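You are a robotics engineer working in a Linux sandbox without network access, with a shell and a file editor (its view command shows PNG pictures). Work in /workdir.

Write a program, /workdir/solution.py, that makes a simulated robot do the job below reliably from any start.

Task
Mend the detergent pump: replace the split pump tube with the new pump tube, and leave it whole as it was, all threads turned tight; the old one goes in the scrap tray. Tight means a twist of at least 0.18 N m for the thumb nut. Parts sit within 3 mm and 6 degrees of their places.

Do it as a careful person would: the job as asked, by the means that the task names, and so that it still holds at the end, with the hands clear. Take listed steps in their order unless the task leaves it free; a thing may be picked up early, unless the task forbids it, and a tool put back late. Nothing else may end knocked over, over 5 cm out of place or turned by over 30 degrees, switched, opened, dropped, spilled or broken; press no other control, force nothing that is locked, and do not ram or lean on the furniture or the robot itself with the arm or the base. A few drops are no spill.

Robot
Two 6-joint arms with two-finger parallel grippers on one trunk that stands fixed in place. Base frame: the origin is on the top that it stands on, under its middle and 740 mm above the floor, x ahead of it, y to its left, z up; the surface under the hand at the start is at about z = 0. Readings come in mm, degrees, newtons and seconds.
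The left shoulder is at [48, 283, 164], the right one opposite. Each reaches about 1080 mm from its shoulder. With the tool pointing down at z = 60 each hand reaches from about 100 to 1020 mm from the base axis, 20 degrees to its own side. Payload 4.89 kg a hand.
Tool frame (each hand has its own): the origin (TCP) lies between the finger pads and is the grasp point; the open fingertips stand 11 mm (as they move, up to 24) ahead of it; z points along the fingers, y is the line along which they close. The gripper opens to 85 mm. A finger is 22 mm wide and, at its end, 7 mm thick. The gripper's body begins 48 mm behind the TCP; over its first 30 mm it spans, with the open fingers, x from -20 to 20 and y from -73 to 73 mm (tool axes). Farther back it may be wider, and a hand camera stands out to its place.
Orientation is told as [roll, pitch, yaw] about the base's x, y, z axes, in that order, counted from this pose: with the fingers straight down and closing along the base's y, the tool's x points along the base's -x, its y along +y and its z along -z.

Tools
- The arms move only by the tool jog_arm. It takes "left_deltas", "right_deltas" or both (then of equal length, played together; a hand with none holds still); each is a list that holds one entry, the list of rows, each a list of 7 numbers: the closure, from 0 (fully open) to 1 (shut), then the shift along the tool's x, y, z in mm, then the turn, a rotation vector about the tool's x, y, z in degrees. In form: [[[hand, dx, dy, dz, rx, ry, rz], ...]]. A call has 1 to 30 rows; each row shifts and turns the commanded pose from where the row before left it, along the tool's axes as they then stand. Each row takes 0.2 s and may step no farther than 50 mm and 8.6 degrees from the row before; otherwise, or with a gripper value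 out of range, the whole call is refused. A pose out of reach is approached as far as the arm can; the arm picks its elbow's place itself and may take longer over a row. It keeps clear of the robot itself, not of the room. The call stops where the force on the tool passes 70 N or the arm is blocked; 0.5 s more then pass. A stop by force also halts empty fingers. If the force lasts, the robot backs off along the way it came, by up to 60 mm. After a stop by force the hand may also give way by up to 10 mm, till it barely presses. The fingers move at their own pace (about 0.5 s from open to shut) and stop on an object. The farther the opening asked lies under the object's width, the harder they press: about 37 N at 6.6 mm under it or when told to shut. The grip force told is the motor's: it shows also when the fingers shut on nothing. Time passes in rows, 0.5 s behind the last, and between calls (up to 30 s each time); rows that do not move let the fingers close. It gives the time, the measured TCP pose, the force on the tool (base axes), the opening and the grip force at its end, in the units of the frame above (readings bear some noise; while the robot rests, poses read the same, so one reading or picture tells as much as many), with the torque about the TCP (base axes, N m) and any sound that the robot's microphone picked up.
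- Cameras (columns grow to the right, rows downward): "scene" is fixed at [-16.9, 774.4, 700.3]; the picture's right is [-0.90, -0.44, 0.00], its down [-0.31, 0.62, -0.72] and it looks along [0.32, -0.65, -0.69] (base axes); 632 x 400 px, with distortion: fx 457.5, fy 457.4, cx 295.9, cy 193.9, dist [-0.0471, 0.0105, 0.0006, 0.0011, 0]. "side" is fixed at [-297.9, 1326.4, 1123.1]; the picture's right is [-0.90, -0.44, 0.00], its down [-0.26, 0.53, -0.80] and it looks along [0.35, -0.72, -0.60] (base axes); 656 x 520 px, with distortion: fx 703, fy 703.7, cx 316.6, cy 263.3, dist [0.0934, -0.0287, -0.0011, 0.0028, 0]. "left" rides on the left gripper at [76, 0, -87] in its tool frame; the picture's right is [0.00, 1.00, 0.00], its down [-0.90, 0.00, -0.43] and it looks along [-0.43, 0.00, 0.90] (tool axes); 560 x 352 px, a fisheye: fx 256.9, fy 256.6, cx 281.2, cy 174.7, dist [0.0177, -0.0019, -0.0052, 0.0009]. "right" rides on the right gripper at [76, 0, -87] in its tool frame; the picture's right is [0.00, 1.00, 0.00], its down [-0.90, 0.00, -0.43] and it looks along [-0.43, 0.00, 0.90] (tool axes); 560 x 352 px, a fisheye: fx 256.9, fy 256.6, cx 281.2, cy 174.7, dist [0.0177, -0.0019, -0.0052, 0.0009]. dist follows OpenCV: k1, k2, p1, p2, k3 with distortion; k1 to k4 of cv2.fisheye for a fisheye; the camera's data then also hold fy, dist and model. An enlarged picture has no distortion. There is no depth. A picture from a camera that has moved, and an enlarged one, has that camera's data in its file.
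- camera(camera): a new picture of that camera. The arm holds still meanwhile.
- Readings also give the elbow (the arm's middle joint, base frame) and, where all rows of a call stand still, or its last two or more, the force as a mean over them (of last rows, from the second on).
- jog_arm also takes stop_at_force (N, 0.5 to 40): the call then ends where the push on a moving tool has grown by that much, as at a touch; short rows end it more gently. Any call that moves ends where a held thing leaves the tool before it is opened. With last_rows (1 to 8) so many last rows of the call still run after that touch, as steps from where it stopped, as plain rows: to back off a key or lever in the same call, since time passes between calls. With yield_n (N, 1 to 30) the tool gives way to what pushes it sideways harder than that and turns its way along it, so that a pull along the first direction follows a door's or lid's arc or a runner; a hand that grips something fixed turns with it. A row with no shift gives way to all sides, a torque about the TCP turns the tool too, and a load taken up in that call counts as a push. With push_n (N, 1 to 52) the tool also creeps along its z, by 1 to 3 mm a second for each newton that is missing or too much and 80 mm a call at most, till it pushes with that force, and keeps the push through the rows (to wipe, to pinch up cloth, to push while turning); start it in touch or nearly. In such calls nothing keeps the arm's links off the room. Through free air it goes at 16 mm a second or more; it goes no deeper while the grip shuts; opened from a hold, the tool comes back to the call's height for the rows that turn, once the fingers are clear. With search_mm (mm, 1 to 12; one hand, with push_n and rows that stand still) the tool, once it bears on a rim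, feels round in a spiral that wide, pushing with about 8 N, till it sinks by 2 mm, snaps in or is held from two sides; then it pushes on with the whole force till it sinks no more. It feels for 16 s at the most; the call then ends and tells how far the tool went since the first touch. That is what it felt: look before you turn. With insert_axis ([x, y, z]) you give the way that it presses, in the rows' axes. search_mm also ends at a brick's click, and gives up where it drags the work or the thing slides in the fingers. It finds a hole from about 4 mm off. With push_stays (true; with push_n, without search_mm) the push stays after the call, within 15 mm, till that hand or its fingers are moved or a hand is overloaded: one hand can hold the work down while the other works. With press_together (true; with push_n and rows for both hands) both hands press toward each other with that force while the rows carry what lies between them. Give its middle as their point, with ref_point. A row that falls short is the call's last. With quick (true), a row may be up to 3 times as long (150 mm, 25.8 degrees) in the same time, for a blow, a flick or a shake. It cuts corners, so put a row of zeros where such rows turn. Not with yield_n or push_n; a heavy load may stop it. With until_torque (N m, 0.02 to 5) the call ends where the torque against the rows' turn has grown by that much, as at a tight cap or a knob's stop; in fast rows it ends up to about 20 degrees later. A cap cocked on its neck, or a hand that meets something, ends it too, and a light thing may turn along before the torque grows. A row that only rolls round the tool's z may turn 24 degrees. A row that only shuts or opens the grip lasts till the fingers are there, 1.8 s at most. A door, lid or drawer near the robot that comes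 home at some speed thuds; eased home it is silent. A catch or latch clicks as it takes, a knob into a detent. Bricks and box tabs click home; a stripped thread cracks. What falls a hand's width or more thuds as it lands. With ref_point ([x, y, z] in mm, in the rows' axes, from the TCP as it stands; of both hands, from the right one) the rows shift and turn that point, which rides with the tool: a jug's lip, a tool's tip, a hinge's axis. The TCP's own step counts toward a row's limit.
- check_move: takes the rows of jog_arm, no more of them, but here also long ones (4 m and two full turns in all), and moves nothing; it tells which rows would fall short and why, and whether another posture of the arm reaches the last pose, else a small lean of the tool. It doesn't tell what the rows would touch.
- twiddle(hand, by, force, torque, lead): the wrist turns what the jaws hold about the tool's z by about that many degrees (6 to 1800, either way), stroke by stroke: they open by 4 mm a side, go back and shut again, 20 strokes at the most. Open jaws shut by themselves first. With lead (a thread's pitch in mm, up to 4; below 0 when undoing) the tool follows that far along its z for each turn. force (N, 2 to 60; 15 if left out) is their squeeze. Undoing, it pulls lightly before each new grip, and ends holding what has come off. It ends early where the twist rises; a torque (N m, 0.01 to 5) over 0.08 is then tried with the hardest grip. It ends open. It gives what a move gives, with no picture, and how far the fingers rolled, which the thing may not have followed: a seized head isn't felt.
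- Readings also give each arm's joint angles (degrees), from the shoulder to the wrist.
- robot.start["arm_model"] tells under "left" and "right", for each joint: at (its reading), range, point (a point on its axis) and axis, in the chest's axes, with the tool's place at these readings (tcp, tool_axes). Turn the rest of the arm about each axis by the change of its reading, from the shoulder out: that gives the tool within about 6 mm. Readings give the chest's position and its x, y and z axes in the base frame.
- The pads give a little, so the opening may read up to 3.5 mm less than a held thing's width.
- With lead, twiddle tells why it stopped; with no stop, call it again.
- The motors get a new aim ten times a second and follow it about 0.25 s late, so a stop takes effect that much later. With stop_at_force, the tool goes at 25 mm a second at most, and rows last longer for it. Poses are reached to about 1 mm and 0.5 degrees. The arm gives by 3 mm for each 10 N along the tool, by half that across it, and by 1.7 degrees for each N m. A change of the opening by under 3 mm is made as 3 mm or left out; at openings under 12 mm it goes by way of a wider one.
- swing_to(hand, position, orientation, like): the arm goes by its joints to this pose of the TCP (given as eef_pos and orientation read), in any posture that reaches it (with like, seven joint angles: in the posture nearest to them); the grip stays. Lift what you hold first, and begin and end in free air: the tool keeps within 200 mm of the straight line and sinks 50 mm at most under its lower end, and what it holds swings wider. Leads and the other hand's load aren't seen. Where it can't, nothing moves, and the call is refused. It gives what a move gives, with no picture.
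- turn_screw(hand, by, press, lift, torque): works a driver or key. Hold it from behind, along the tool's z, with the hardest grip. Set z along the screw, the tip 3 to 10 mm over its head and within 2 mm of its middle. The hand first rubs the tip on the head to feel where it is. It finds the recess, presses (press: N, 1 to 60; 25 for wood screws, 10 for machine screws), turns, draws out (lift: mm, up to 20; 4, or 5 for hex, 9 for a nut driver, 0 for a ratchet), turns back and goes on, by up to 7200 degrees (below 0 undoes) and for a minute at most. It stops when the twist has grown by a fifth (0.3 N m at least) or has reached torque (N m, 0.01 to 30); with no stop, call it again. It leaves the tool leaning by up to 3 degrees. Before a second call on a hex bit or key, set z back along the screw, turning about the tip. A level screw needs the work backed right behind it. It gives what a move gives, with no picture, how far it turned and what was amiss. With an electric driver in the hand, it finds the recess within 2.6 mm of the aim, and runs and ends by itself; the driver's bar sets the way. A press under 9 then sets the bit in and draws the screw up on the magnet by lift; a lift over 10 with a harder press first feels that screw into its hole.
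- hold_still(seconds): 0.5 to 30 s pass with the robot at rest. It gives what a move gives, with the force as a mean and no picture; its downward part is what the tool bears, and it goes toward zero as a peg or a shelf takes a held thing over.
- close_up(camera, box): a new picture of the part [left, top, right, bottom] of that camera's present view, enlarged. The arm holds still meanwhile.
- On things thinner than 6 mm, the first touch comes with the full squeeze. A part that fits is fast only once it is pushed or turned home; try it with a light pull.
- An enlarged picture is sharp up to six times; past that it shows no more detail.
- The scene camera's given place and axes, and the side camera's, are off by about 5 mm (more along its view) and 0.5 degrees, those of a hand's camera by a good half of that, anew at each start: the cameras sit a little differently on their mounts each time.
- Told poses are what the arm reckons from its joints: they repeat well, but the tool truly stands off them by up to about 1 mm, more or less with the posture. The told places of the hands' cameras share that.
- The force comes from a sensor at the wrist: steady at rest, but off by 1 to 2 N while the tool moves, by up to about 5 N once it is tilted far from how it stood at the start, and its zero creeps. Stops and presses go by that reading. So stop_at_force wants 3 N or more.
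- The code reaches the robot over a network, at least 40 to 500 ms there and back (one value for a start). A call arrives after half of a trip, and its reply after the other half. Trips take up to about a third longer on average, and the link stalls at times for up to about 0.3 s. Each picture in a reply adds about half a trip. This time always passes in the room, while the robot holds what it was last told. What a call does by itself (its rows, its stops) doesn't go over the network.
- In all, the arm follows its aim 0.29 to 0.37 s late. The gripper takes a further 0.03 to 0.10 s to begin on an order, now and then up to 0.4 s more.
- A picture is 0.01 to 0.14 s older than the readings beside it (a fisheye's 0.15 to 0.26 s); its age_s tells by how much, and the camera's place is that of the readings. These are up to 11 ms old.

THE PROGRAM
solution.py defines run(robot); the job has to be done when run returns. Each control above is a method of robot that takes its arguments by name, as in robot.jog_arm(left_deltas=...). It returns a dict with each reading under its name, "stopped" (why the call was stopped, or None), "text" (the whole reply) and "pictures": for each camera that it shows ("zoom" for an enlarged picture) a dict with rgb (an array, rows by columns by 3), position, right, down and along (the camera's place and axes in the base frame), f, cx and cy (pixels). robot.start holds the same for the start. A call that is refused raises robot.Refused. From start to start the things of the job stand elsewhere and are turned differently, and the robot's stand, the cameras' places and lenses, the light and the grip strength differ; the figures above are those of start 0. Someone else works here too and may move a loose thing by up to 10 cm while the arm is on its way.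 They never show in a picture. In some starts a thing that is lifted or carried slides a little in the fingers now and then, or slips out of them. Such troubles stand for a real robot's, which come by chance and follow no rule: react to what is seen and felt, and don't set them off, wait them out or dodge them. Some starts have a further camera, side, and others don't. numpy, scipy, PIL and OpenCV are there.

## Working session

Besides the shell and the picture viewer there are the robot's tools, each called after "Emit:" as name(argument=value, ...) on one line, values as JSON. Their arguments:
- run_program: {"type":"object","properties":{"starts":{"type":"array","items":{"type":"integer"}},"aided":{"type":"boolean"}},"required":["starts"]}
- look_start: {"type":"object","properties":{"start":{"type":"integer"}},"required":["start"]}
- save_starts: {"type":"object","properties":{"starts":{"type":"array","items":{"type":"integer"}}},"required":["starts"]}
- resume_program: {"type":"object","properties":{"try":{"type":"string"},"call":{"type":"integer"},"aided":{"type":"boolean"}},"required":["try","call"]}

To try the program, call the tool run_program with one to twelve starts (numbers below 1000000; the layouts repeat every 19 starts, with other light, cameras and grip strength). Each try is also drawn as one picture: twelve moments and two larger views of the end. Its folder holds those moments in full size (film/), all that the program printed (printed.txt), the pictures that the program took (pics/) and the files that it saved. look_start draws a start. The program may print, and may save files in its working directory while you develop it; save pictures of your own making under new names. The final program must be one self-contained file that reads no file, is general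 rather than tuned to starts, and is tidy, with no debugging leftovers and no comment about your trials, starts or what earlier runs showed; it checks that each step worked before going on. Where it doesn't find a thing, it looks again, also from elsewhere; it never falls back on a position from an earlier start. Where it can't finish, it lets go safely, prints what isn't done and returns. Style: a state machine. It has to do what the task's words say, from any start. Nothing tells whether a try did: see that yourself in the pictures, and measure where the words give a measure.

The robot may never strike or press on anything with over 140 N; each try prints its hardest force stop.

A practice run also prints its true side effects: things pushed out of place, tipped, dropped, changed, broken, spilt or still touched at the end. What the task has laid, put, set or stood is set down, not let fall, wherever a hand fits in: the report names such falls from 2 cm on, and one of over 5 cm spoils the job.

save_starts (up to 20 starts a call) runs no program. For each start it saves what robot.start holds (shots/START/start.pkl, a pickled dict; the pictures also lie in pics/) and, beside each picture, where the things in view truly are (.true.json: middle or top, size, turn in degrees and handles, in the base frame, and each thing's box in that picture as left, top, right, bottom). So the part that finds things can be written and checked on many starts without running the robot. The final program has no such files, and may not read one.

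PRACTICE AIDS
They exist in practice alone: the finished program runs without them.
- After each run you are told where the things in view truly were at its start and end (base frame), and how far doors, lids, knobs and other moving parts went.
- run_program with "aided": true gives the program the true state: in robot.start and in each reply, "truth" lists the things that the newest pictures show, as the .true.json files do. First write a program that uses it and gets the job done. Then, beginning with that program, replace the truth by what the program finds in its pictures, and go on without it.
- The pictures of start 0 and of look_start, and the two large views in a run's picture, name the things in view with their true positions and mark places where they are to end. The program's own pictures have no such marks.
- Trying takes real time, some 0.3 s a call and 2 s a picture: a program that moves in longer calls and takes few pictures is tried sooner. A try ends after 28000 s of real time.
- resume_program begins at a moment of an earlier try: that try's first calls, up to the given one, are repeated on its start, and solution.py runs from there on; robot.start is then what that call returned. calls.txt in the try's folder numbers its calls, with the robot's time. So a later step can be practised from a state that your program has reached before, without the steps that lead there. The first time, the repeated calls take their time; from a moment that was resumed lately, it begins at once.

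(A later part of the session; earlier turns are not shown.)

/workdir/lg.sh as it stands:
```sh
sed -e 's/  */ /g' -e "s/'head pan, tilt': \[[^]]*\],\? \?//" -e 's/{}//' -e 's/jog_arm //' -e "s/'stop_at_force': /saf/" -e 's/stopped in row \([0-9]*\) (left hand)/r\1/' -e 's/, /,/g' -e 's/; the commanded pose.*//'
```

```bash
cd /workdir && cat runs/034_start97/log.txt | sh lg.sh | grep -v "camera {" | cut -c1-190 | awk '/STATE carry cover/{p=1} p' | grep -v "close_up" | head -52; echo; cat runs/034_start100/log.txt | sh lg.sh | grep -B7 -A5 -i "70 N\|passed\|overload" | cut -c1-330
```

```text
STATE carry cover real 845
 #88 t 499.2 [340.1,62.3,162.7] [0.1,0.1,-5.4] F [0.8,-0.2,-0.9] M [0.02,0.11,-0.02] w 20.1 43.4 J6 29.4 
 FIT pump cover HELD [90] q 0.86 [339.5 62.1 132.4 -95.5 -0.1 0.4] moved [ 0.2 0. 0.2 -0. -0.4 0. ] ERR [-1.5 0.1 -0.6 -0.5] tilt 0
 FIT pump cover HELD [90] q 0.64 [341.3 62. 132.4 -95.4 -1.2 -9.8] moved [ 0.2 -0.7 0.2 0.1 -0.1 -0.2] ERR [ 0.3 -0. -0.6 -0.4] tilt 0
 FIT pump cover HELD [90] q 0.61 [337.2 62. 132.5 -95.1 1.4 9.6] moved [ 0.5 0.2 -0. 0.4 0.3 0.6] ERR [-3.8 0. -0.5 -0.1] tilt 0
 FIT pump cover HELD [90] q 0.58 [341. 62.2 136. -95.5 -2. -19.7] moved [ 0. -2.2 4.2 0.1 -0.2 0. ] ERR [ 0. 0.2 3. -0.5] tilt 0
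 FIT pump cover HELD [90] q 0.43 [334.2 62.4 134.2 -95.4 2. 17.6] moved [ 0.4 -0.6 0.7 0.1 2.3 0.5] ERR [-6.8 0.4 1.2 -0.4] tilt 0
STATE set_aside cover real 851
 #92 t 501.6 [190.4,116.9,160.5] [0.2,-0.5,-37.7] F [1.5,-0.1,0.2] M [0.01,0.21,-0.01] w 0.0 32.2 J6 5.3 STOP r7: the held thing left the tool
PRINT Trouble in set_aside (cover): it slipped out of the fingers
STATE recover cover real 855
 #93 t 502.8 [190.5,117.0,160.4] [0.2,-0.4,-37.7] F [1.6,-0.1,0.4] M [-0.01,0.21,-0.01] w 8.1 0.0 J6 5.2 
 #94 {saf12} t 505.5 [190.0,117.2,195.2] [0.2,-0.4,-37.7] F [0.6,-0.4,-0.2] M [0.02,0.06,-0.01] w 8.1 0.0 J6 5.2 
 #95 t 506.9 [190.0,117.2,195.2] [0.2,-0.4,-37.7] F [0.4,-0.5,-0.6] M [0.04,0.04,-0.01] w 8.1 0.0 J6 5.2 
STATE find cover real 861
 #96 t 509.9 [347.7,47.1,198.9] [0.0,0.1,-35.7] F [0.5,-0.2,-0.2] M [0.0,0.07,-0.01] w 85.2 0.0 J6 0.2 
 FIT pump body STANDING [98] q 0.96 [340.2 61.8 -0. -95.5 -0. -0. ] moved [-0.1 0.2 -0. -0. 0. -0. ] ERR [-0.7 0.1 -0.5 -0.5] tilt 0
 #99 t 512.7 [194.8,94.7,154.9] [0.1,-0.2,-78.1] F [0.7,-0.7,-0.1] M [0.09,0.1,-0.02] w 85.2 0.1 J6 -33.0 
 #102 t 516.2 [212.2,113.9,155.3] [-0.1,-0.1,-7.8] F [0.1,-0.9,-0.1] M [0.11,0.0,0.0] w 85.2 0.0 J6 32.7 
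 FIT pump cover ANYHOW [101,104] q 0.01 [ 190.8 118. 0.1 -128.2 -0.1 0.4] moved [-1.3 -0.1 0.1 -0.4 -0.3 -0.3] ERR [ 40.8 -32. 0.1 -23.2] tilt 180
 #105 t 519.2 [289.9,206.4,320.1] [0.3,22.0,0.1] F [1.4,-0.3,0.0] M [0.03,0.15,-0.02] w 85.2 0.1 J6 12.7 
 #107 t 521.3 [290.4,126.6,319.9] [0.0,22.1,0.0] F [1.4,-0.1,0.8] M [0.02,0.13,0.01] w 85.2 0.1 J6 22.8 
 #109 t 523.4 [290.3,55.3,319.8] [0.0,22.1,0.0] F [1.3,-0.2,0.7] M [0.05,0.12,-0.01] w 85.2 0.1 J6 30.6 
 FIT pump cover ANYHOW [106,108,110] q 0.89 [144.5 149.2 3.7 74.5 4.1 16.5] moved [-0.3 0.5 3.7 2.5 16.9 1.2] ERR [ -5.5 -0.8 3.7 179.5] tilt 180
 FIT pump cover ANYHOW [106,108,110] q 0.91 [302.3 55.8 1.9 84.5 -0.6 2.3] moved [1.4 0.4 1.9 0.5 2.2 0.9] ERR [ 152.3 -94.2 1.9 -170.5] tilt 180
 FIT pump cover ANYHOW [106,108,110] q 0.00 [304.6 65.1 0.5 84.9 3.4 0.1] moved [-4.3 -0. 0.5 0.9 0.5 -3.4] ERR [ 154.6 -84.9 0.5 -170.1] tilt 180
 FIT pump cover ANYHOW [106,108,110] q 0.95 [327.3 84.8 1.8 174.6 -1.8 1.7] moved [ 0.1 2.1 1.8 0.6 2. -1.5] ERR [177.3 -65.2 1.8 -80.4] tilt 180
 FIT pump cover ANYHOW [106,108,110] q 0.55 [153.9 148.2 41.8 73.5 0.2 -13.1] moved [ -1.4 8.7 -14.2 1.5 -12.4 -4.3] ERR [ 3.9 -1.8 41.8 178.5] tilt 180
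 FIT pump cover ANYHOW [106,108,110] q 0.52 [324.4 83.3 61.1 175.8 3.4 5.2] moved [ 0.6 1.1 5.1 1.8 -2.9 -5.6] ERR [174.4 -66.7 61.1 -79.2] tilt 180
 FIT pump cover ANYHOW [106,108,110] q 0.67 [301.6 65.1 56.9 84.9 -3. -9.2] moved [ 0.8 -1.4 0.9 0.9 -9.5 2. ] ERR [ 151.6 -84.9 56.9 -170.1] tilt 180
 FIT pump cover ANYHOW [106,108,110] q 0.66 [321.2 38.6 49.9 174.6 -6.9 -1.3] moved [-1.4 3.2 -6.1 0.6 6.8 2. ] ERR [ 171.2 -111.4 49.9 -80.4] tilt 180
 FIT pump cover ANYHOW [106,108,110] q 0.38 [161. 146.3 69.3 75.1 -3.6 -18.9] moved [ -0.2 6.9 -5.7 3.1 -19.1 -2.4] ERR [ 11. -3.7 69.3 -179.9] tilt 180
 FIT pump cover ANYHOW [106,108,110] q 0.54 [320.6 42.7 63.6 173.3 1.2 -0.6] moved [ -0.7 1.6 -11.4 -0.7 -1.2 0.5] ERR [ 170.6 -107.3 63.6 -81.7] tilt 180
 FIT pump cover ANYHOW [106,108,110] q 0.53 [301. 63. 65.2 84.9 9.3 -4.4] moved [-3.7 -1.3 -9.8 0.9 -3.4 -9.7] ERR [ 151. -87. 65.2 -170.1] tilt 180
 FIT pump cover ANYHOW [106,108,110] q 0.50 [323.9 83.4 64.5 176. 4.2 6.7] moved [ -3.9 0.6 -10.5 2. -3.5 -7.1] ERR [173.9 -66.6 64.5 -79. ] tilt 180
 FIT pump cover ANYHOW [106,108,110] q 0.30 [166.6 145.4 89.7 76.3 -3.8 -22.3] moved [ -0.2 6.1 -4.3 -1.7 -22.6 -1. ] ERR [ 16.6 -4.6 89.7 -178.7] tilt 180
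 FIT pump cover ANYHOW [106,108,110] q 0.45 [318.8 44.3 79.5 174.9 -4.5 -20.6] moved [ -8.7 -0.8 -14.5 0.9 2.3 21. ] ERR [ 168.8 -105.7 79.5 -80.1] tilt 180
 FIT pump cover ANYHOW [106,108,110] q 0.40 [320.4 84.4 90.9 174.7 -0.9 17.4] moved [ -7.7 -0.9 -3.1 0.7 2.7 -17.2] ERR [170.4 -65.6 90.9 -80.3] tilt 180
 FIT pump cover ANYHOW [106,108,110] q 0.35 [300.5 66.8 84.7 84.2 7.5 -15.4] moved [ -1.9 -3.3 -9.3 6.2 -13.5 -10.5] ERR [ 150.5 -83.2 84.7 -170.8] tilt 180
 #111 t 528.5 [155.3,124.1,154.9] [0.3,-0.1,-78.5] F [0.8,-0.7,0.3] M [0.08,0.11,0.01] w 85.2 0.0 J6 -31.8 
 #114 t 532.1 [172.6,144.4,155.2] [-0.2,0.1,-9.2] F [0.9,-0.3,-0.3] M [0.01,0.11,0.0] w 85.2 0.2 J6 31.7 
 FIT pump cover ANYHOW [113,116] q 0.76 [ 148.6 149.7 17. -105.5 -0.3 0. ] moved [-1.5 -0.2 13.8 -0.1 17. 0.2] ERR [-1.4 -0.3 17. -0.5] tilt 180
STATE take cover real 910
 #118 t 535.2 [148.6,150.1,154.8] [-0.2,0.0,-15.0] F [1.2,-0.8,0.3] M [0.11,0.16,-0.02] w 36.0 0.2 J6 28.5 
 #119 {saf8} t 539.0 [148.6,149.8,87.7] [-0.2,0.0,-15.0] F [0.6,-0.6,0.3] M [0.06,0.08,0.01] w 36.0 0.0 J6 28.5 
 FIT pump cover STANDING [121] q 0.67 [ 149.1 149.8 17. -105.6 -0.3 0. ] moved [-0.2 0.4 -0. -0. -0. 0. ] ERR [-0.9 -0.2 17. -0.6] tilt 180
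 #122 t 540.6 [148.6,149.8,87.8] [-0.2,0.0,-15.0] F [0.8,-0.6,0.4] M [0.06,0.11,0.01] w 36.0 0.1 J6 28.5 
 #123 t 541.9 [148.6,149.8,87.8] [-0.2,0.0,-15.0] F [0.5,-0.5,0.5] M [0.05,0.07,0.02] w 36.0 0.1 J6 28.5 
 #124 t 543.2 [149.7,149.6,87.4] [-0.2,0.0,-15.0] F [0.9,-0.1,0.3] M [-0.01,0.12,0.01] w 36.0 0.0 J6 28.4 
 #125 t 544.6 [148.8,150.0,87.5] [-0.2,0.0,-15.0] F [0.6,-0.1,0.4] M [-0.01,0.09,0.01] w 36.0 0.0 J6 28.5 
 #126 {saf6} t 547.7 [148.8,149.7,48.5] [-0.2,0.0,-15.0] F [1.2,-0.1,0.3] M [-0.02,0.18,0.01] w 36.0 0.2 J6 28.5 
 #127 t 548.9 [148.8,149.7,48.5] [-0.2,0.0,-15.0] F [1.0,-0.3,0.1] M [0.01,0.15,0.02] w 0.0 34.8 J6 28.5 

STATE take rotor real 907
 #98 t 506.5 [336.0,-7.4,155.2] [0.1,0.1,-50.5] F [-1.0,0.6,-1.3] M [-0.09,-0.17,0.0] w 34.5 0.1 J6 -8.5 
 #99 {saf8} t 508.2 [335.8,-7.4,140.2] [0.1,0.1,-50.5] F [-0.3,0.4,-0.4] M [-0.05,-0.07,-0.01] w 34.5 0.1 J6 -8.5 
 #101 close_up {'camera': 'left','box': [119,0,417,298]}
 FIT pump body STANDING [101] q 0.83 [334.7 -7.8 0. -95.4 0. 0. ] moved [-0.1 -0.4 0. -0.1 -0. 0. ] ERR [ 0.7 -0.5 -0.5 -0.4] tilt 0
 #102 t 509.9 [335.0,-7.8,140.0] [0.1,0.1,-50.5] F [-0.7,0.7,-0.4] M [-0.09,-0.11,0.01] w 34.5 0.1 J6 -8.4 
 #103 {saf6} t 513.0 [335.2,-8.3,98.6] [0.1,0.1,-50.5] F [-1.1,0.1,-1.2] M [-0.01,-0.17,-0.02] w 34.5 0.0 J6 -8.4 
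 #104 t 513.9 [335.1,-8.4,99.0] [0.0,0.1,-50.5] F [-1.6,0.3,0.6] M [-0.04,-0.16,-0.01] w 18.0 41.9 J6 -8.4 STOP r1: the force on the tool passed its limit at 70 N (the readings are from after the stop)
STATE lift rotor real 921
 #105 {saf9} t 516.3 [334.8,-8.0,123.0] [0.0,0.1,-50.5] F [0.6,0.5,-1.5] M [-0.07,0.07,-0.03] w 18.0 41.9 J6 -8.4 {'stops so far': '1,the hardest at 70 N'}
STATE carry rotor real 925
 #106 t 517.8 [334.9,-8.3,172.8] [0.0,0.1,-50.5] F [-1.0,0.6,-0.7] M [-0.09,-0.16,-0.03] w 18.0 41.6 J6 -8.4 {'stops so far': '1,the hardest at 70 N'}
 #108 close_up {'camera': 'left','box': [206,128,359,281]}
 FIT pump rotor HELD [108] q 0.80 [335. -8. 131.4 -95.5 0.4 0.8] moved [ 0.2 0.6 -0.4 -0.1 -0.8 0.3] ERR [ 1. -1. -0.1 -0.5] tilt 0
 FIT pump rotor HELD [108] q 0.75 [337.2 -10.6 132.6 -95.7 -8. -6.2] moved [-0.4 0.1 0.6 -0.2 -0.2 -0.3] ERR [ 3.2 -3.6 1.1 -0.7] tilt 0
 FIT pump rotor HELD [108] q 0.70 [332.3 -4.8 132.1 -95.3 7.8 7. ] moved [ 0.4 0.7 -0.1 0.1 -0.6 0. ] ERR [-1.7 2.2 0.6 -0.3] tilt 0
 FIT pump rotor HELD [108] q 0.72 [338.5 -12.2 136.2 -95.5 -16.2 -12.9] moved [-1.1 -0.7 3.8 -0. 0.3 -0.8] ERR [ 4.5 -5.2 4.7 -0.5] tilt 0
 FIT pump rotor HELD [108] q 0.53 [329.4 -1.5 134.6 -92.9 14.3 12.9] moved [ 0. 0.2 1.1 2.3 -0.1 -1.1] ERR [-4.6 5.5 3.1 2.1] tilt 0
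STATE set_aside rotor real 931
 #110 t 521.1 [172.3,14.6,136.1] [0.2,-0.6,-59.7] F [-1.0,0.5,-1.8] M [-0.07,-0.16,0.0] w 18.0 42.0 J6 -3.7 {'stops so far': '1,the hardest at 70 N'}
 #111 {saf8} t 524.6 [171.8,14.9,71.1] [0.2,-0.6,-59.7] F [-0.2,-0.4,-0.2] M [0.06,-0.04,0.0] w 18.0 41.8 J6 -3.7 {'stops so far': '1,the hardest at 70 N'}
 #112 {saf4} t 527.9 [172.8,15.0,41.2] [0.2,-0.7,-59.7] F [-0.2,0.6,0.5] M [-0.11,-0.06,-0.01] w 18.0 41.3 J6 -3.8 STOP r13: the force on the tool changed by as much as was asked
 #113 t 529.0 [172.8,15.0,41.1] [0.2,-0.6,-59.7] F [-0.3,0.4,0.3] M [-0.06,-0.07,-0.02] w 32.4 0.1 J6 -3.8 {'stops so far': '1,the hardest at 70 N'}
 #114 t 531.0 [172.2,15.5,155.2] [0.2,-0.7,-59.7] F [-0.6,0.3,-0.9] M [-0.05,-0.09,0.0] w 32.4 0.0 J6 -3.7 {'stops so far': '1,the hardest at 70 N'}
STATE advance rotor real 951
STATE find split tube real 951
 #115 t 533.9 [339.6,-26.4,198.8] [0.1,-0.1,-43.3] F [-1.5,0.7,-0.2] M [-0.1,-0.22,-0.02] w 85.2 0.0 J6 0.0 {'stops so far': '1,the hardest at 70 N'}
 #117 close_up {'camera': 'left','box': [158,0,403,244]}
 FIT pump body STANDING [117] q 0.95 [334.7 -7.9 0. -95.3 0. 0. ] moved [ 0.1 0.1 0. 0.1 -0. 0. ] ERR [ 0.8 -0.6 -0.5 -0.3] tilt 0
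STATE take split tube real 957
 #119 t 537.5 [279.0,-2.7,155.2] [0.2,-0.1,-95.3] F [-0.1,-0.2,-1.0] M [0.03,-0.02,-0.03] w 27.9 0.1 J6 -49.0 {'stops so far': '1,the hardest at 70 N'}
 #120 {saf8} t 539.0 [279.0,-2.6,140.3] [0.2,-0.1,-95.3] F [-0.3,0.9,-0.4] M [-0.11,-0.08,-0.02] w 27.9 0.0 J6 -49.0 {'stops so far': '1,the hardest at 70 N'}
 #122 close_up {'camera': 'left','box': [226,47,461,282]}
 FIT pump body STANDING [122] q 0.82 [335.1 -7.9 0. -95.4 0. -0. ] moved [-0.1 0.3 0. -0.1 0. 0. ] ERR [ 1.1 -0.6 -0.5 -0.4] tilt 0
 #123 {saf6} t 542.3 [279.3,-2.5,100.5] [0.2,-0.1,-95.3] F [0.0,0.0,-0.6] M [-0.02,-0.02,-0.01] w 27.9 0.1 J6 -49.0 {'stops so far': '1,the hardest at 70 N'}
 #124 t 543.6 [278.4,-2.6,100.5] [0.1,-0.1,-95.3] F [-0.7,0.7,-0.2] M [-0.08,-0.04,-0.02] w 12.0 41.1 J6 -49.0 {'stops so far': '1,the hardest at 70 N'}
STATE lift split tube real 971
 #125 {saf9} t 546.6 [278.5,-2.4,138.5] [0.1,-0.1,-95.3] F [-1.2,0.0,-1.7] M [0.0,-0.19,-0.05] w 12.0 41.9 J6 -49.0 {'stops so far': '1,the hardest at 70 N'}
STATE carry split tube real 976
 #126 t 548.1 [278.4,-2.7,176.2] [0.0,0.1,-95.3] F [-0.9,0.0,-1.6] M [0.0,-0.14,-0.03] w 12.0 41.9 J6 -48.9 {'stops so far': '1,the hardest at 70 N'}
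 #128 close_up {'camera': 'left','box': [245,93,464,312]}
 FIT tube HELD [128] q 0.96 [335.2 -7.8 132.1 -95.2 0.2 -0.4] moved [-0. 1.1 0. 0.2 0.5 0. ] ERR [ 0.8 -0.7 -0.4 -0.2] tilt 0
 FIT tube HELD [128] q 0.56 [334.3 -10.9 132. -96.2 -10.4 2.3] moved [-1.8 0.5 -0.3 -0.6 -1.2 -0.7] ERR [-0.1 -3.9 -0.5 -1.2] tilt 0
 FIT tube HELD [128] q 0.54 [334.8 -3.9 132.7 -96.1 11. -0.9] moved [ 0.9 0.3 0.3 -0.7 -0. 0.9] ERR [ 0.4 3.2 0.2 -1.1] tilt 0
 FIT tube HELD [128] q 0.29 [ 332.8 -16.5 133.1 -101.2 -20.1 2.1] moved [-0.9 -0.5 -0.3 -5.7 -0.1 -0.4] ERR [-1.6 -9.5 0.6 -6.2] tilt 0
 FIT tube HELD [128] q 0.36 [335.1 0.9 135.8 -96.4 20. -2.3] moved [ 0.2 0.2 2.2 -0.8 0.5 -0.1] ERR [ 0.7 7.9 3.3 -1.4] tilt 0
STATE discard split tube real 981
 #129 t 551.7 [297.8,-194.6,113.4] [-0.3,-0.3,-85.1] F [0.1,0.6,-0.9] M [-0.1,0.01,-0.01] w 12.0 41.7 J6 -28.1 {'stops so far': '1,the hardest at 70 N'}
 #130 {saf8} t 554.0 [297.6,-194.6,82.5] [-0.3,-0.3,-85.1] F [-0.9,0.3,-0.7] M [-0.03,-0.13,-0.02] w 12.0 41.9 J6 -28.1 {'stops so far': '1,the hardest at 70 N'}
 #132 close_up {'camera': 'left','box': [175,0,493,319]}
 FIT scrap tray STANDING [132] q 1.00 [ 340.6 -188.2 -0. 95.1 -0. 0. ] moved [ 2.1 -2.1 -0. -0.1 0. 0. ] ERR [ 1.6 -0.2 -0. -179.9] tilt 0
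 #133 t 555.9 [298.9,-191.2,115.7] [-0.3,-0.2,-85.1] F [-0.6,-0.8,-1.6] M [0.13,-0.11,-0.03] w 12.0 41.2 J6 -28.3 {'stops so far': '1,the hardest at 70 N'}
 #134 {saf8} t 558.4 [298.9,-191.2,78.2] [-0.3,-0.2,-85.1] F [-0.6,0.2,0.0] M [-0.04,-0.11,-0.02] w 12.0 42.1 J6 -28.3 {'stops so far': '1,the hardest at 70 N'}
 #135 {saf4} t 561.9 [298.4,-192.1,46.5] [-0.3,-0.2,-85.1] F [0.1,0.2,0.8] M [0.01,-0.07,-0.01] w 12.0 41.8 J6 -28.3 STOP r14: the force on the tool changed by as much as was asked
 #136 t 563.0 [298.4,-192.1,46.5] [-0.3,-0.2,-85.1] F [-0.3,0.2,0.3] M [-0.03,-0.08,0.0] w 25.5 0.0 J6 -28.3 {'stops so far': '1,the hardest at 70 N'}
 #137 t 564.9 [298.2,-191.7,154.9] [-0.3,-0.2,-85.1] F [-0.3,0.1,-0.8] M [-0.03,-0.08,-0.01] w 25.5 0.1 J6 -28.3 {'stops so far': '1,the hardest at 70 N'}
STATE check_tray split tube real 1010
 #138 t 567.7 [361.8,-215.6,155.4] [0.1,0.4,-53.3] F [-1.4,0.2,-0.6] M [-0.04,-0.21,-0.01] w 84.9 0.0 J6 0.3 {'stops so far': '1,the hardest at 70 N'}
 #140 close_up {'camera': 'left','box': [144,0,420,276]}
 FIT scrap tray STANDING [140] q 1.00 [ 340.3 -188. -0. 95.1 0. 0. ] moved [ 0.2 0.3 -0. 0. 0. -0. ] ERR [ 1.3 0. -0. -179.9] tilt 0
 #141 t 569.5 [350.5,-204.2,154.9] [0.1,-0.1,-53.9] F [0.2,-0.3,-1.2] M [0.06,-0.01,0.0] w 84.9 0.0 J6 0.0 {'stops so far': '1,the hardest at 70 N'}
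 #143 close_up {'camera': 'left','box': [197,37,350,190]}
 FIT tube STANDING [143] q 0.88 [ 354.5 -186.8 4. -84.9 0. 0. ] moved [-0.5 -0.5 -0. 0.2 -0. 0. ] ERR [1.1 0.1 1.5 0.1] tilt 1
STATE advance split tube real 1020
STATE find new tube real 1020
 #144 t 574.2 [296.1,296.5,153.6] [0.0,22.0,-20.2] F [-0.9,0.1,-0.4] M [-0.03,-0.16,-0.02] w 84.9 0.0 J6 -15.4 {'stops so far': '1,the hardest at 70 N'}
 #146 close_up {'camera': 'left','box': [253,73,394,213]}
 #147 t 576.4 [320.9,362.1,154.8] [0.0,22.0,-20.2] F [-1.0,-0.1,0.1] M [-0.03,-0.2,-0.05] w 84.9 0.1 J6 -26.0 {'stops so far': '1,the hardest at 70 N'}
 #149 close_up {'camera': 'left','box': [178,70,319,211]}
 FIT tube ANYHOW [146,149] q 0.90 [269.6 330.6 6.6 176.2 1.3 0. ] moved [-3.6 -0.4 0.2 0.3 0.4 -1.5] ERR [1.2 0.1 0.1 0.2] tilt 1
 FIT tube ANYHOW [146,149] q 0.85 [ 269.6 330.3 20.3 -1.6 -178. 8.4] moved [ 3.6 1.1 3.7 -0.3 -15.2 -0. ] ERR [ 1.2 -0.3 13.8 -177.6] tilt 1
STATE take new tube real 1032
 #151 t 579.5 [282.2,384.8,155.3] [1.4,32.9,-2.8] F [-0.5,0.4,0.6] M [-0.05,-0.17,0.0] w 28.5 0.2 J6 -14.7 {'stops so far': '1,the hardest at 70 N'}
 #152 {saf8} t 583.3 [282.2,385.1,87.9] [1.4,33.0,-2.8] F [-1.5,0.3,1.1] M [-0.09,-0.29,-0.02] w 28.5 0.1 J6 -14.7 {'stops so far': '1,the hardest at 70 N'}
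 #154 close_up {'camera': 'left','box': [139,134,305,300]}
 FIT tube STANDING [154] q 0.92 [270. 330.7 6.6 176.3 1.3 0. ] moved [-0.4 -0.1 -0. 0.1 -0. 0. ] ERR [1.7 0.2 0.1 0.3] tilt 1
 #155 {saf6} t 586.5 [281.7,384.6,49.4] [1.4,33.0,-2.8] F [-1.2,0.7,1.2] M [-0.15,-0.29,0.0] w 28.5 0.1 J6 -14.6 {'stops so far': '1,the hardest at 70 N'}
 #156 t 587.7 [281.8,384.6,49.5] [1.4,32.9,-2.8] F [-1.3,0.7,1.2] M [-0.14,-0.32,0.0] w 12.0 41.6 J6 -14.7 {'stops so far': '1,the hardest at 70 N'}
STATE lift new tube real 1047
 #157 {saf9} t 590.6 [281.6,384.5,88.2] [1.4,32.9,-2.8] F [-1.3,0.4,0.0] M [-0.09,-0.23,-0.01] w 12.0 41.3 J6 -14.6 {'stops so far': '1,the hardest at 70 N'}
< truncated lines 134-322 >
...] q 0.90 [172.8 -56.9 82. -60.3 -8.2 -4.3] moved [-0.1 0.6 -0.6 -0.1 -0.4 0.7] ERR [ 1.8 -1.9 0. 4.7] tilt 0
 FIT thumb nut HELD [298] q 0.97 [171.2 -54. 83.6 -60.6 8. 5.2] moved [ 0. 0.7 1. -0.4 -0.5 -0.5] ERR [0.2 1. 1.6 4.4] tilt 0
 FIT thumb nut HELD [298] q 0.55 [173.5 -58.7 81.9 -60.3 -16.9 -9.2] moved [-0.3 0.2 -1.1 -0.1 -0.6 0.8] ERR [ 2.5 -3.7 -0.1 4.7] tilt 0
 FIT thumb nut HELD [298] q 0.84 [170.5 -52.9 84.6 -60.7 16.4 9.9] moved [ 0.1 0.6 1.6 -0.5 -0.3 -0.8] ERR [-0.5 2.1 2.6 4.3] tilt 0
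STATE insert first thumb nut real 1344
 #299 t 804.8 [329.6,-60.0,157.6] [0.3,0.1,-46.7] F [-0.6,1.3,-1.6] M [-0.19,-0.1,-0.01] w 26.4 41.4 J6 0.0 {'stops so far': '1,the hardest at 70 N'}
 #301 close_up {'camera': 'left','box': [172,0,458,285]}
 FIT pump body STANDING [301] q 0.92 [334.6 -7.8 0. -95.3 0. 0. ] moved [-0.1 -0.1 0. -0. -0. 0. ] ERR [ 0.6 -0.5 -0.5 -0.3] tilt 0
 #303 close_up {'camera': 'left','box': [236,167,332,264]}
 FIT thumb nut HELD [303] q 0.88 [329.9 -59.5 131.7 -47.4 0.1 0.1] moved [-0. -0.2 -0.2 0.1 0.1 -0. ] ERR [ 0.9 -0.5 0.7 4.6] tilt 1
 FIT thumb nut HELD [303] q 0.90 [331.1 -60.7 130.9 -47.4 -6.6 -6.5] moved [-0.1 -0.2 -1. 0.1 0.2 0.7] ERR [ 2.1 -1.7 -0.1 4.6] tilt 1
 FIT thumb nut HELD [303] q 0.89 [328.9 -58.3 132.5 -47.2 7.1 6.6] moved [ 0. -0.2 0.5 0.2 0.1 -0.4] ERR [-0.1 0.7 1.5 4.8] tilt 1
 FIT thumb nut HELD [303] q 0.60 [332.2 -62.2 131. -47.6 -14.3 -13.2] moved [-0.3 -0.4 -1.3 -0. -0.1 0.5] ERR [ 3.2 -3.2 0. 4.4] tilt 1
 FIT thumb nut HELD [303] q 0.75 [328. -57.3 133.5 -47.2 13.9 13.4] moved [ 0.1 -0.1 1.1 0.2 -0.1 -0.8] ERR [-1. 1.7 2.5 4.8] tilt 1
 #304 t 807.0 [329.5,-60.0,157.6] [0.3,0.1,-46.7] F [-0.7,1.3,-1.4] M [-0.19,-0.13,-0.02] w 26.4 41.6 J6 0.0 {'stops so far': '1,the hardest at 70 N'}
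 #305 {saf8} t 808.6 [329.4,-60.4,145.9] [0.3,0.1,-46.7] F [-0.6,0.8,-0.7] M [-0.15,-0.11,0.0] w 26.4 42.0 J6 0.1 {'stops so far': '1,the hardest at 70 N'}
 #306 {saf5} t 811.4 [329.5,-60.6,126.2] [0.1,0.0,-46.8] F [-0.6,1.9,0.5] M [-0.27,-0.11,-0.03] w 26.1 41.7 J6 -0.1 STOP r11: the force on the tool changed by as much as was asked
 #307 {saf9} t 813.1 [329.5,-60.6,126.2] [0.3,-0.1,-46.6] F [-0.6,1.3,-0.1] M [-0.32,-0.11,-0.24] w 26.1 41.5 J6 0.1 STOP r5: the force on the tool changed by as much as was asked
 #308 t 814.2 [329.4,-60.6,126.2] [0.4,-0.1,-46.7] F [-1.0,1.2,-0.2] M [-0.19,-0.17,-0.02] w 39.9 0.1 J6 0.1 {'stops so far': '1,the hardest at 70 N'}
 #309 t 815.5 [329.4,-60.7,155.0] [0.3,-0.1,-46.7] F [-0.5,0.3,-1.9] M [-0.08,-0.12,-0.03] w 39.9 0.1 J6 0.1 {'stops so far': '1,the hardest at 70 N'}
STATE tighten first thumb nut real 1365
 #310 t 817.3 [339.6,-24.9,198.7] [-0.2,0.0,-43.0] F [-0.7,0.3,-1.2] M [-0.07,-0.16,0.0] w 39.9 0.2 J6 0.0 {'stops so far': '1,the hardest at 70 N'}
 #312 close_up {'camera': 'left','box': [158,0,402,244]}
 FIT pump body STANDING [312] q 0.91 [334.8 -7.8 0. -95.4 0. 0. ] moved [ 0. 0.2 0. -0.1 -0. 0. ] ERR [ 0.9 -0.3 -0.5 0.6] tilt 0
 #313 t 819.4 [329.8,-59.4,154.6] [0.3,0.0,-46.6] F [-1.4,-0.3,-0.9] M [0.04,-0.23,-0.02] w 39.9 0.1 J6 0.1 {'stops so far': '1,the hardest at 70 N'}
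 #314 {saf6} t 821.7 [329.9,-59.8,127.9] [0.3,0.0,-46.6] F [-1.0,0.3,-0.8] M [-0.06,-0.19,-0.01] w 39.9 0.1 J6 0.1 {'stops so far': '1,the hardest at 70 N'}
 #315 twiddle {'hand': 'left','by': 1800,'lead': 1.0,'force': 20,'torque': 0.28} t 885.0 [329.3,-59.4,125.3] [0.9,0.1,163.3] F [-1.1,0.9,-1.0] M [-0.15,-0.21,-0.01] w 38.7 0.1 J6 -150.5 {'stops so far': '1,the hardest at 70 N','fingers rolled': 1050.0,'strokes': 7}
 #316 twiddle {'hand': 'left','by': 1800,'lead': 1.0,'force': 20,'torque': 0.28} t 947.1 [329.0,-60.2,122.8] [0.5,0.1,163.7] F [-0.2,1.0,-0.2] M [-0.14,-0.07,0.01] w 38.7 0.1 J6 -149.8 {'stops so far': '1,the hardest at 70 N','fingers rolled': 900.0,'strokes': 6}
 #317 twiddle {'hand': 'left','by': 1800,'lead': 1.0,'force': 20,'torque': 0.28} t 981.1 [328.2,-60.3,122.3] [-0.4,0.5,-13.8] F [-0.2,0.9,-0.9] M [-0.16,-0.08,-0.01] w 38.4 0.2 J6 32.6 STOP the twist at the wrist rose to the torque asked for {'stops so far': '1,the hardest at 70 N','fingers rolled': 228.0,'strokes': 4}
 #318 t 982.2 [328.1,-60.4,122.4] [-0.4,0.5,-13.8] F [-0.5,0.7,0.0] M [-0.04,-0.17,-0.02] w 26.4 41.3 J6 32.7 {'stops so far': '1,the hardest at 70 N'}
 #319 t 983.1 [328.1,-60.4,122.4] [-0.3,0.5,-15.1] F [0.0,0.5,-0.8] M [-0.11,-0.03,0.41] w 26.4 41.9 J6 31.4 {'stops so far': '1,the hardest at 70 N'}
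 #320 t 984.3 [328.1,-60.4,122.4] [-0.3,0.5,-16.2] F [-0.4,0.2,-0.6] M [-0.04,-0.1,-0.01] w 38.4 0.0 J6 30.3 {'stops so far': '1,the hardest at 70 N'}
 #321 t 985.6 [327.9,-60.1,154.5] [-0.3,0.5,-16.2] F [-0.1,0.2,-1.1] M [-0.06,-0.05,-0.02] w 38.4 0.0 J6 30.3 {'stops so far': '1,the hardest at 70 N'}
STATE check_seat first thumb nut real 1647
 #322 t 988.3 [340.2,-24.8,198.6] [-0.3,-0.2,-42.7] F [-1.0,0.2,-0.9] M [-0.05,-0.19,-0.04] w 84.9 0.1 J6 0.2 {'stops so far': '1,the hardest at 70 N'}
 #324 close_up {'camera': 'left','box': [158,0,402,244]}
 FIT pump body STANDING [324] q 0.91 [334.5 -8.8 -0. -95.5 0. -0. ] moved [ 1. -0.2 -0. -0.1 0. 0. ] ERR [ 0.6 -0.2 -0.5 0.5] tilt 0
 #325 t 992.8 [297.0,-23.6,198.3] [0.0,0.1,-143.4] F [0.0,0.0,-0.7] M [-0.01,-0.04,-0.01] w 84.9 0.1 J6 -96.9 {'stops so far': '1,the hardest at 70 N'}
 #327 close_up {'camera': 'left','box': [159,0,405,245]}
 #328 t 999.9 [335.5,15.5,198.6] [0.3,0.0,56.5] F [-0.1,-0.3,-1.7] M [0.03,-0.05,0.01] w 84.9 0.0 J6 96.3 {'stops so far': '1,the hardest at 70 N'}
 #330 close_up {'camera': 'left','box': [159,0,394,234]}
 FIT thumb nut SEATED [324,327,330] q 0.76 [329.7 -60.5 94.1 -95.5 -0.4 -0.1] moved [-0.1 0.1 0.1 0. 0.2 -0.4] ERR [ 1.7 0.5 0.1 -17.5] tilt 0
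STATE advance first thumb nut real 1664
STATE find second thumb nut real 1664
 #331 t 1003.8 [364.9,132.7,155.2] [0.1,-0.5,-24.4] F [-0.5,-0.4,-0.4] M [0.05,-0.15,-0.02] w 84.9 0.1 J6 0.4 {'stops so far': '1,the hardest at 70 N'}
 #333 close_up {'camera': 'left','box': [235,87,329,181]}
 FIT thumb nut STANDING [333] q 1.00 [ 363.4 135.4 0. -119.5 -0. -0. ] moved [-1.5 0.6 0. -0. 0. -0. ] ERR [ 1.4 0.4 0. 12.5] tilt 0
STATE take second thumb nut real 1670
 #335 t 1006.4 [363.8,135.3,155.3] [-0.1,0.2,-29.6] F [0.1,0.5,-0.4] M [-0.07,-0.05,0.0] w 42.9 0.0 J6 -5.3 {'stops so far': '1,the hardest at 70 N'}
 #336 {saf8} t 1011.0 [363.5,135.8,67.3] [-0.1,0.2,-29.6] F [-0.3,0.1,-0.2] M [-0.03,-0.09,0.02] w 42.9 0.0 J6 -5.3 {'stops so far': '1,the hardest at 70 N'}
 #338 close_up {'camera': 'left','box': [235,133,329,227]}
 FIT thumb nut STANDING [338] q 1.00 [ 363.8 134.8 0. -119.7 -0. -0. ] moved [ 0.3 0.6 0. -0.2 0. 0. ] ERR [ 1.8 -0.2 0. 12.3] tilt 0
 #339 t 1012.6 [364.0,135.1,67.5] [-0.1,0.2,-29.6] F [-0.9,0.5,-0.2] M [-0.08,-0.17,0.0] w 42.9 0.1 J6 -5.3 {'stops so far': '1,the hardest at 70 N'}
 #340 {saf6} t 1015.8 [363.4,135.2,26.5] [-0.1,0.2,-29.6] F [-0.6,0.5,-0.3] M [-0.08,-0.13,-0.01] w 42.9 0.0 J6 -5.2 {'stops so far': '1,the hardest at 70 N'}
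 #341 t 1017.5 [363.4,135.2,26.6] [-0.1,0.2,-29.6] F [-0.5,0.4,-0.3] M [-0.06,-0.13,0.0] w 26.4 41.8 J6 -5.2 {'stops so far': '1,the hardest at 70 N'}
STATE lift second thumb nut real 1682
 #342 {saf9} t 1019.2 [363.2,135.1,41.7] [-0.1,0.2,-29.6] F [-0.3,0.4,-1.2] M [-0.05,-0.09,-0.03] w 26.4 41.0 J6 -5.2 {'stops so far': '1,the hardest at 70 N'}
STATE carry second thumb nut real 1684
 #343 t 1020.8 [363.9,134.7,109.0] [-0.1,0.2,-29.6] F [-0.1,0.6,-1.4] M [-0.11,-0.06,0.0] w 26.4 41.8 J6 -5.2 {'stops so far': '1,the hardest at 70 N'}
 #345 close_up {'camera': 'left','box': [235,168,331,264]}
 FIT thumb nut HELD [345] q 1.00 [ 364.5 134.7 82.4 -119.9 -0.3 0.1] moved [-0.3 -0. 0. -0.2 0. -0.3] ERR [ 1.5 -0.3 -0.6 12.1] tilt 1
 FIT thumb nut HELD [345] q 0.89 [ 366.1 133.7 81.5 -119.8 -4.7 -7.7] moved [-0.2 -0.2 -1.2 -0.1 -1. -0.3] ERR [ 3.1 -1.3 -1.5 12.2] tilt 1
 FIT thumb nut HELD [345] q 0.98 [ 363.1 135.5 83.4 -119.9 4.4 8.2] moved [-0.3 0.1 0.9 -0.2 0.6 -0.2] ERR [ 0.1 0.5 0.4 12.1] tilt 1
 FIT thumb nut HELD [345] q 0.52 [ 367.7 132.6 81.6 -119.8 -10. -16.9] moved [-0. -0.4 -1.6 -0.1 -0.4 -0.4] ERR [ 4.7 -2.4 -1.4 12.2] tilt 1
 FIT thumb nut HELD [345] q 0.83 [ 361.9 136.2 84.4 -120. 9.3 16.6] moved [-0.3 0.1 1.7 -0.3 1. -0.1] ERR [-1.1 1.2 1.4 12. ] tilt 1
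STATE insert second thumb nut real 1687
 #346 t 1023.5 [338.9,42.6,158.0] [0.3,0.4,-36.8] F [-0.6,0.8,-0.9] M [-0.12,-0.13,-0.01] w 26.4 41.5 J6 0.3 {'stops so far': '1,the hardest at 70 N'}
 #348 close_up {'camera': 'left','box': [95,42,342,289]}
 FIT pump body STANDING [348] q 0.68 [335. -9.1 -0. -95.5 -0. -0. ] moved [ 0.3 0.5 -0. -0. 0. -0. ] ERR [ 1. -0.5 -0.5 0.5] tilt 0
 #350 close_up {'camera': 'left','box': [236,168,331,264]}
 FIT thumb nut HELD [350] q 1.00 [ 339.7 43. 131.7 -127.2 -0. 0.2] moved [-0.3 0. 0.3 -0.2 0. -0.3] ERR [ 1.7 -0. -0.3 12.8] tilt 0
 FIT thumb nut HELD [350] q 0.88 [ 341.1 41.7 130.8 -127.2 -5.7 -7.1] moved [-0.1 -0.1 -0.9 -0.1 -0.7 -0.4] ERR [ 3.1 -1.3 -1.2 12.8] tilt 0
 FIT thumb nut HELD [350] q 0.97 [ 338.5 44. 132.6 -127.2 5.6 7.8] moved [-0.4 0.1 1.1 -0.2 0.5 -0.3] ERR [ 0.5 1. 0.6 12.8] tilt 0
 FIT thumb nut HELD [350] q 0.57 [ 342.5 40.4 130.8 -127.3 -11.8 -15.3] moved [ 0.2 -0.3 -1.5 -0.1 -0.5 -0.4] ERR [ 4.5 -2.6 -1.2 12.7] tilt 0
 FIT thumb nut HELD [350] q 0.84 [ 337.4 44.8 133.6 -127.2 11.5 15.4] moved [-0.4 0.1 1.9 -0.3 0.9 -0.1] ERR [-0.6 1.8 1.6 12.8] tilt 0
 #351 t 1025.8 [339.2,42.8,159.0] [0.3,0.4,-36.8] F [-0.8,0.6,-1.0] M [-0.1,-0.15,-0.01] w 26.4 41.8 J6 0.3 {'stops so far': '1,the hardest at 70 N'}
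 #352 {saf8} t 1027.4 [338.8,42.8,144.9] [0.3,0.4,-36.8] F [-0.8,-0.2,-0.1] M [0.03,-0.17,0.0] w 26.4 41.6 J6 0.3 {'stops so far': '1,the hardest at 70 N'}
 #353 t 1028.7 [339.2,42.1,144.9] [0.3,0.4,-36.8] F [-0.9,-0.3,-0.3] M [0.03,-0.18,0.02] w 26.4 41.5 J6 0.3 {'stops so far': '1,the hardest at 70 N'}
 #354 {saf5} t 1031.4 [339.2,42.6,126.4] [0.3,0.4,-36.8] F [-0.8,0.2,1.2] M [0.0,-0.14,0.01] w 26.1 40.8 J6 0.3 STOP r10: the force on the tool changed by as much as was asked
 #355 {saf9} t 1033.0 [339.2,42.6,126.4] [0.2,0.4,-36.7] F [-0.3,-0.1,1.3] M [-0.02,-0.08,0.03] w 26.1 40.7 J6 0.3 STOP r5: the force on the tool changed by as much as was asked
 #356 t 1034.2 [339.2,42.6,126.3] [0.6,0.3,-36.7] F [-0.6,0.5,0.5] M [-0.08,-0.11,0.0] w 39.9 0.0 J6 0.5 {'stops so far': '1,the hardest at 70 N'}
 #357 t 1035.5 [339.0,42.7,155.0] [0.6,0.3,-36.7] F [-0.4,0.7,-2.0] M [-0.1,-0.11,-0.03] w 39.9 0.0 J6 0.5 {'stops so far': '1,the hardest at 70 N'}
STATE tighten second thumb nut real 1714
 #358 t 1037.4 [339.5,-26.4,198.5] [-0.4,0.1,-43.1] F [-0.4,0.7,-0.5] M [-0.11,-0.09,-0.01] w 39.9 0.0 J6 -0.1 {'stops so far': '1,the hardest at 70 N'}
 #360 close_up {'camera': 'left','box': [159,0,403,243]}
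 FIT pump body STANDING [360] q 0.91 [334.4 -8.5 -0. -95.2 -0. -0. ] moved [-0.5 -0.6 -0. 0.2 0. -0. ] ERR [ 1.5 -0.2 -0.5 -0.2] tilt 0
 #361 t 1039.7 [339.9,43.2,155.3] [0.3,-0.3,-37.1] F [-0.5,-0.1,-0.2] M [-0.02,-0.13,-0.01] w 39.9 0.1 J6 -0.1 {'stops so far': '1,the hardest at 70 N'}
 #362 t 1041.0 [339.9,43.1,155.3] [0.3,-0.3,-37.1] F [-0.3,0.2,-0.4] M [-0.04,-0.11,0.0] w 39.9 0.1 J6 -0.1 {'stops so far': '1,the hardest at 70 N'}
 #363 t 1042.4 [338.9,43.5,155.2] [0.3,-0.3,-37.1] F [-0.9,0.3,-0.8] M [-0.05,-0.18,0.02] w 39.9 0.0 J6 0.0 {'stops so far': '1,the hardest at 70 N'}
 #364 {saf6} t 1044.7 [339.3,43.4,127.6] [0.3,-0.2,-37.1] F [-0.3,0.7,-0.6] M [-0.12,-0.09,0.0] w 39.9 0.0 J6 -0.1 {'stops so far': '1,the hardest at 70 N'}
 #365 twiddle {'hand': 'left','by': 1800,'lead': 1.0,'force': 20,'torque': 0.28} t 1108.0 [338.1,44.5,124.4] [0.8,-0.3,173.1] F [-0.3,-0.2,-0.5] M [0.02,-0.08,-0.01] w 38.7 0.0 J6 -150.5 {'stops so far': '1,the hardest at 70 N','fingers rolled': 1050.0,'strokes': 7}
 #366 twiddle {'hand': 'left','by': 1800,'lead': 1.0,'force': 20,'torque': 0.28} t 1170.4 [337.3,45.2,122.0] [0.7,-0.3,173.1] F [-0.4,0.0,-0.2] M [-0.01,-0.08,-0.02] w 38.7 0.0 J6 -150.5 {'stops so far': '1,the hardest at 70 N','fingers rolled': 900.0,'strokes': 6}
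 #367 twiddle {'hand': 'left','by': 1800,'lead': 1.0,'force': 20,'torque': 0.28} t 1203.3 [337.8,45.3,121.1] [-0.6,0.1,-47.5] F [-0.2,-0.1,-1.0] M [0.01,-0.05,0.01] w 38.7 0.1 J6 -11.0 STOP the twist at the wrist rose to the torque asked for {'stops so far': '1,the hardest at 70 N','fingers rolled': 203.0,'strokes': 4}
 #368 t 1204.5 [337.8,45.3,121.2] [-0.5,0.2,-47.5] F [-0.1,0.4,-0.3] M [0.15,-0.08,0.11] w 25.5 41.3 J6 -11.0 {'stops so far': '1,the hardest at 70 N'}
 #369 t 1205.4 [337.8,45.3,121.2] [-0.4,0.2,-49.0] F [-0.2,-0.3,-0.5] M [0.1,-0.1,0.28] w 25.5 41.2 J6 -12.5 {'stops so far': '1,the hardest at 70 N'}
 #370 t 1206.5 [337.9,45.3,121.2] [-0.9,0.3,-49.7] F [-0.4,0.1,-0.7] M [-0.01,-0.09,0.01] w 38.7 0.0 J6 -13.3 {'stops so far': '1,the hardest at 70 N'}
 #371 t 1207.9 [337.8,45.2,155.2] [-0.9,0.3,-49.7] F [-0.6,-0.4,-1.1] M [0.08,-0.12,-0.02] w 38.7 0.1 J6 -13.3 {'stops so far': '1,the hardest at 70 N'}
STATE check_seat second thumb nut real 2082
 #372 t 1210.2 [339.2,-25.9,198.2] [0.1,-0.2,-42.9] F [-0.3,-0.3,-1.2] M [0.05,-0.08,-0.02] w 85.2 0.0 J6 0.4 {'stops so far': '1,the hardest at 70 N'}
 #374 close_up {'camera': 'left','box': [157,0,402,244]}
 FIT pump body STANDING [374] q 0.88 [333.7 -6.9 -0. -95.6 -0. -0. ] moved [-1.5 -0.9 -0. -0.4 0. -0. ] ERR [ 0.7 -0.3 -0.5 0.4] tilt 0
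 #375 t 1214.7 [296.7,-22.0,197.9] [0.1,0.0,-143.4] F [0.0,0.4,-0.6] M [-0.08,-0.04,0.0] w 85.2 0.1 J6 -97.1 {'stops so far': '1,the hardest at 70 N'}
 #377 close_up {'camera': 'left','box': [158,0,404,246]}
 #378 t 1221.8 [334.3,17.8,197.8] [0.0,-0.1,57.2] F [-0.3,0.0,-0.8] M [-0.01,-0.08,0.01] w 85.2 0.2 J6 96.9 {'stops so far': '1,the hardest at 70 N'}
 #380 close_up {'camera': 'left','box': [160,0,394,234]}
 FIT thumb nut SEATED [374,377,380] q 0.92 [338.8 44.9 94. -95.7 0.5 -0.6] moved [-0.1 0. 0. -0.1 0.6 0.6] ERR [ 0.8 -0.1 0. 61.3] tilt 0
STATE advance second thumb nut real 2104
STATE review real 2104
 #381 t 1226.5 [360.5,-216.0,155.8] [-0.1,0.1,-53.8] F [-0.6,1.0,-0.3] M [-0.15,-0.12,0.01] w 85.2 0.0 J6 -0.1 {'stops so far': '1,the hardest at 70 N'}
 #383 close_up {'camera': 'left','box': [145,0,422,276]}
 FIT scrap tray STANDING [383] q 1.00 [ 340.5 -187.9 -0. 95.2 0. 0. ] moved [ 0.1 -0.1 -0. 0.1 0. -0. ] ERR [ 1.5 0.1 -0. -179.8] tilt 0
 #384 t 1228.3 [349.8,-203.1,155.3] [-0.1,0.0,-53.8] F [0.5,-0.3,-0.5] M [0.04,0.03,-0.01] w 85.2 0.1 J6 0.0 {'stops so far': '1,the hardest at 70 N'}
 #386 close_up {'camera': 'left','box': [198,38,350,191]}
 FIT tube STANDING [386] q 0.87 [ 354.4 -187. 4. -84.9 0. 0. ] moved [ 0.2 -0.1 -0. -0.1 -0. 0. ] ERR [ 1. -0.1 1.5 0.1] tilt 1
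STATE withdraw real 2116
 #387 t 1230.0 [349.8,-203.1,155.3] [-0.1,0.1,-53.8] F [0.4,-0.2,-0.4] M [0.03,0.02,-0.01] w 85.2 0.0 J6 0.0 {'stops so far': '1,the hardest at 70 N'}
 #388 t 1233.5 [349.5,100.1,320.2] [-0.2,-0.1,-0.2] F [-0.5,-0.3,-1.1] M [0.01,-0.1,-0.02] w 85.2 0.1 J6 29.5 {'stops so far': '1,the hardest at 70 N'}
END mount [-1. 0.2 -0.1]
```

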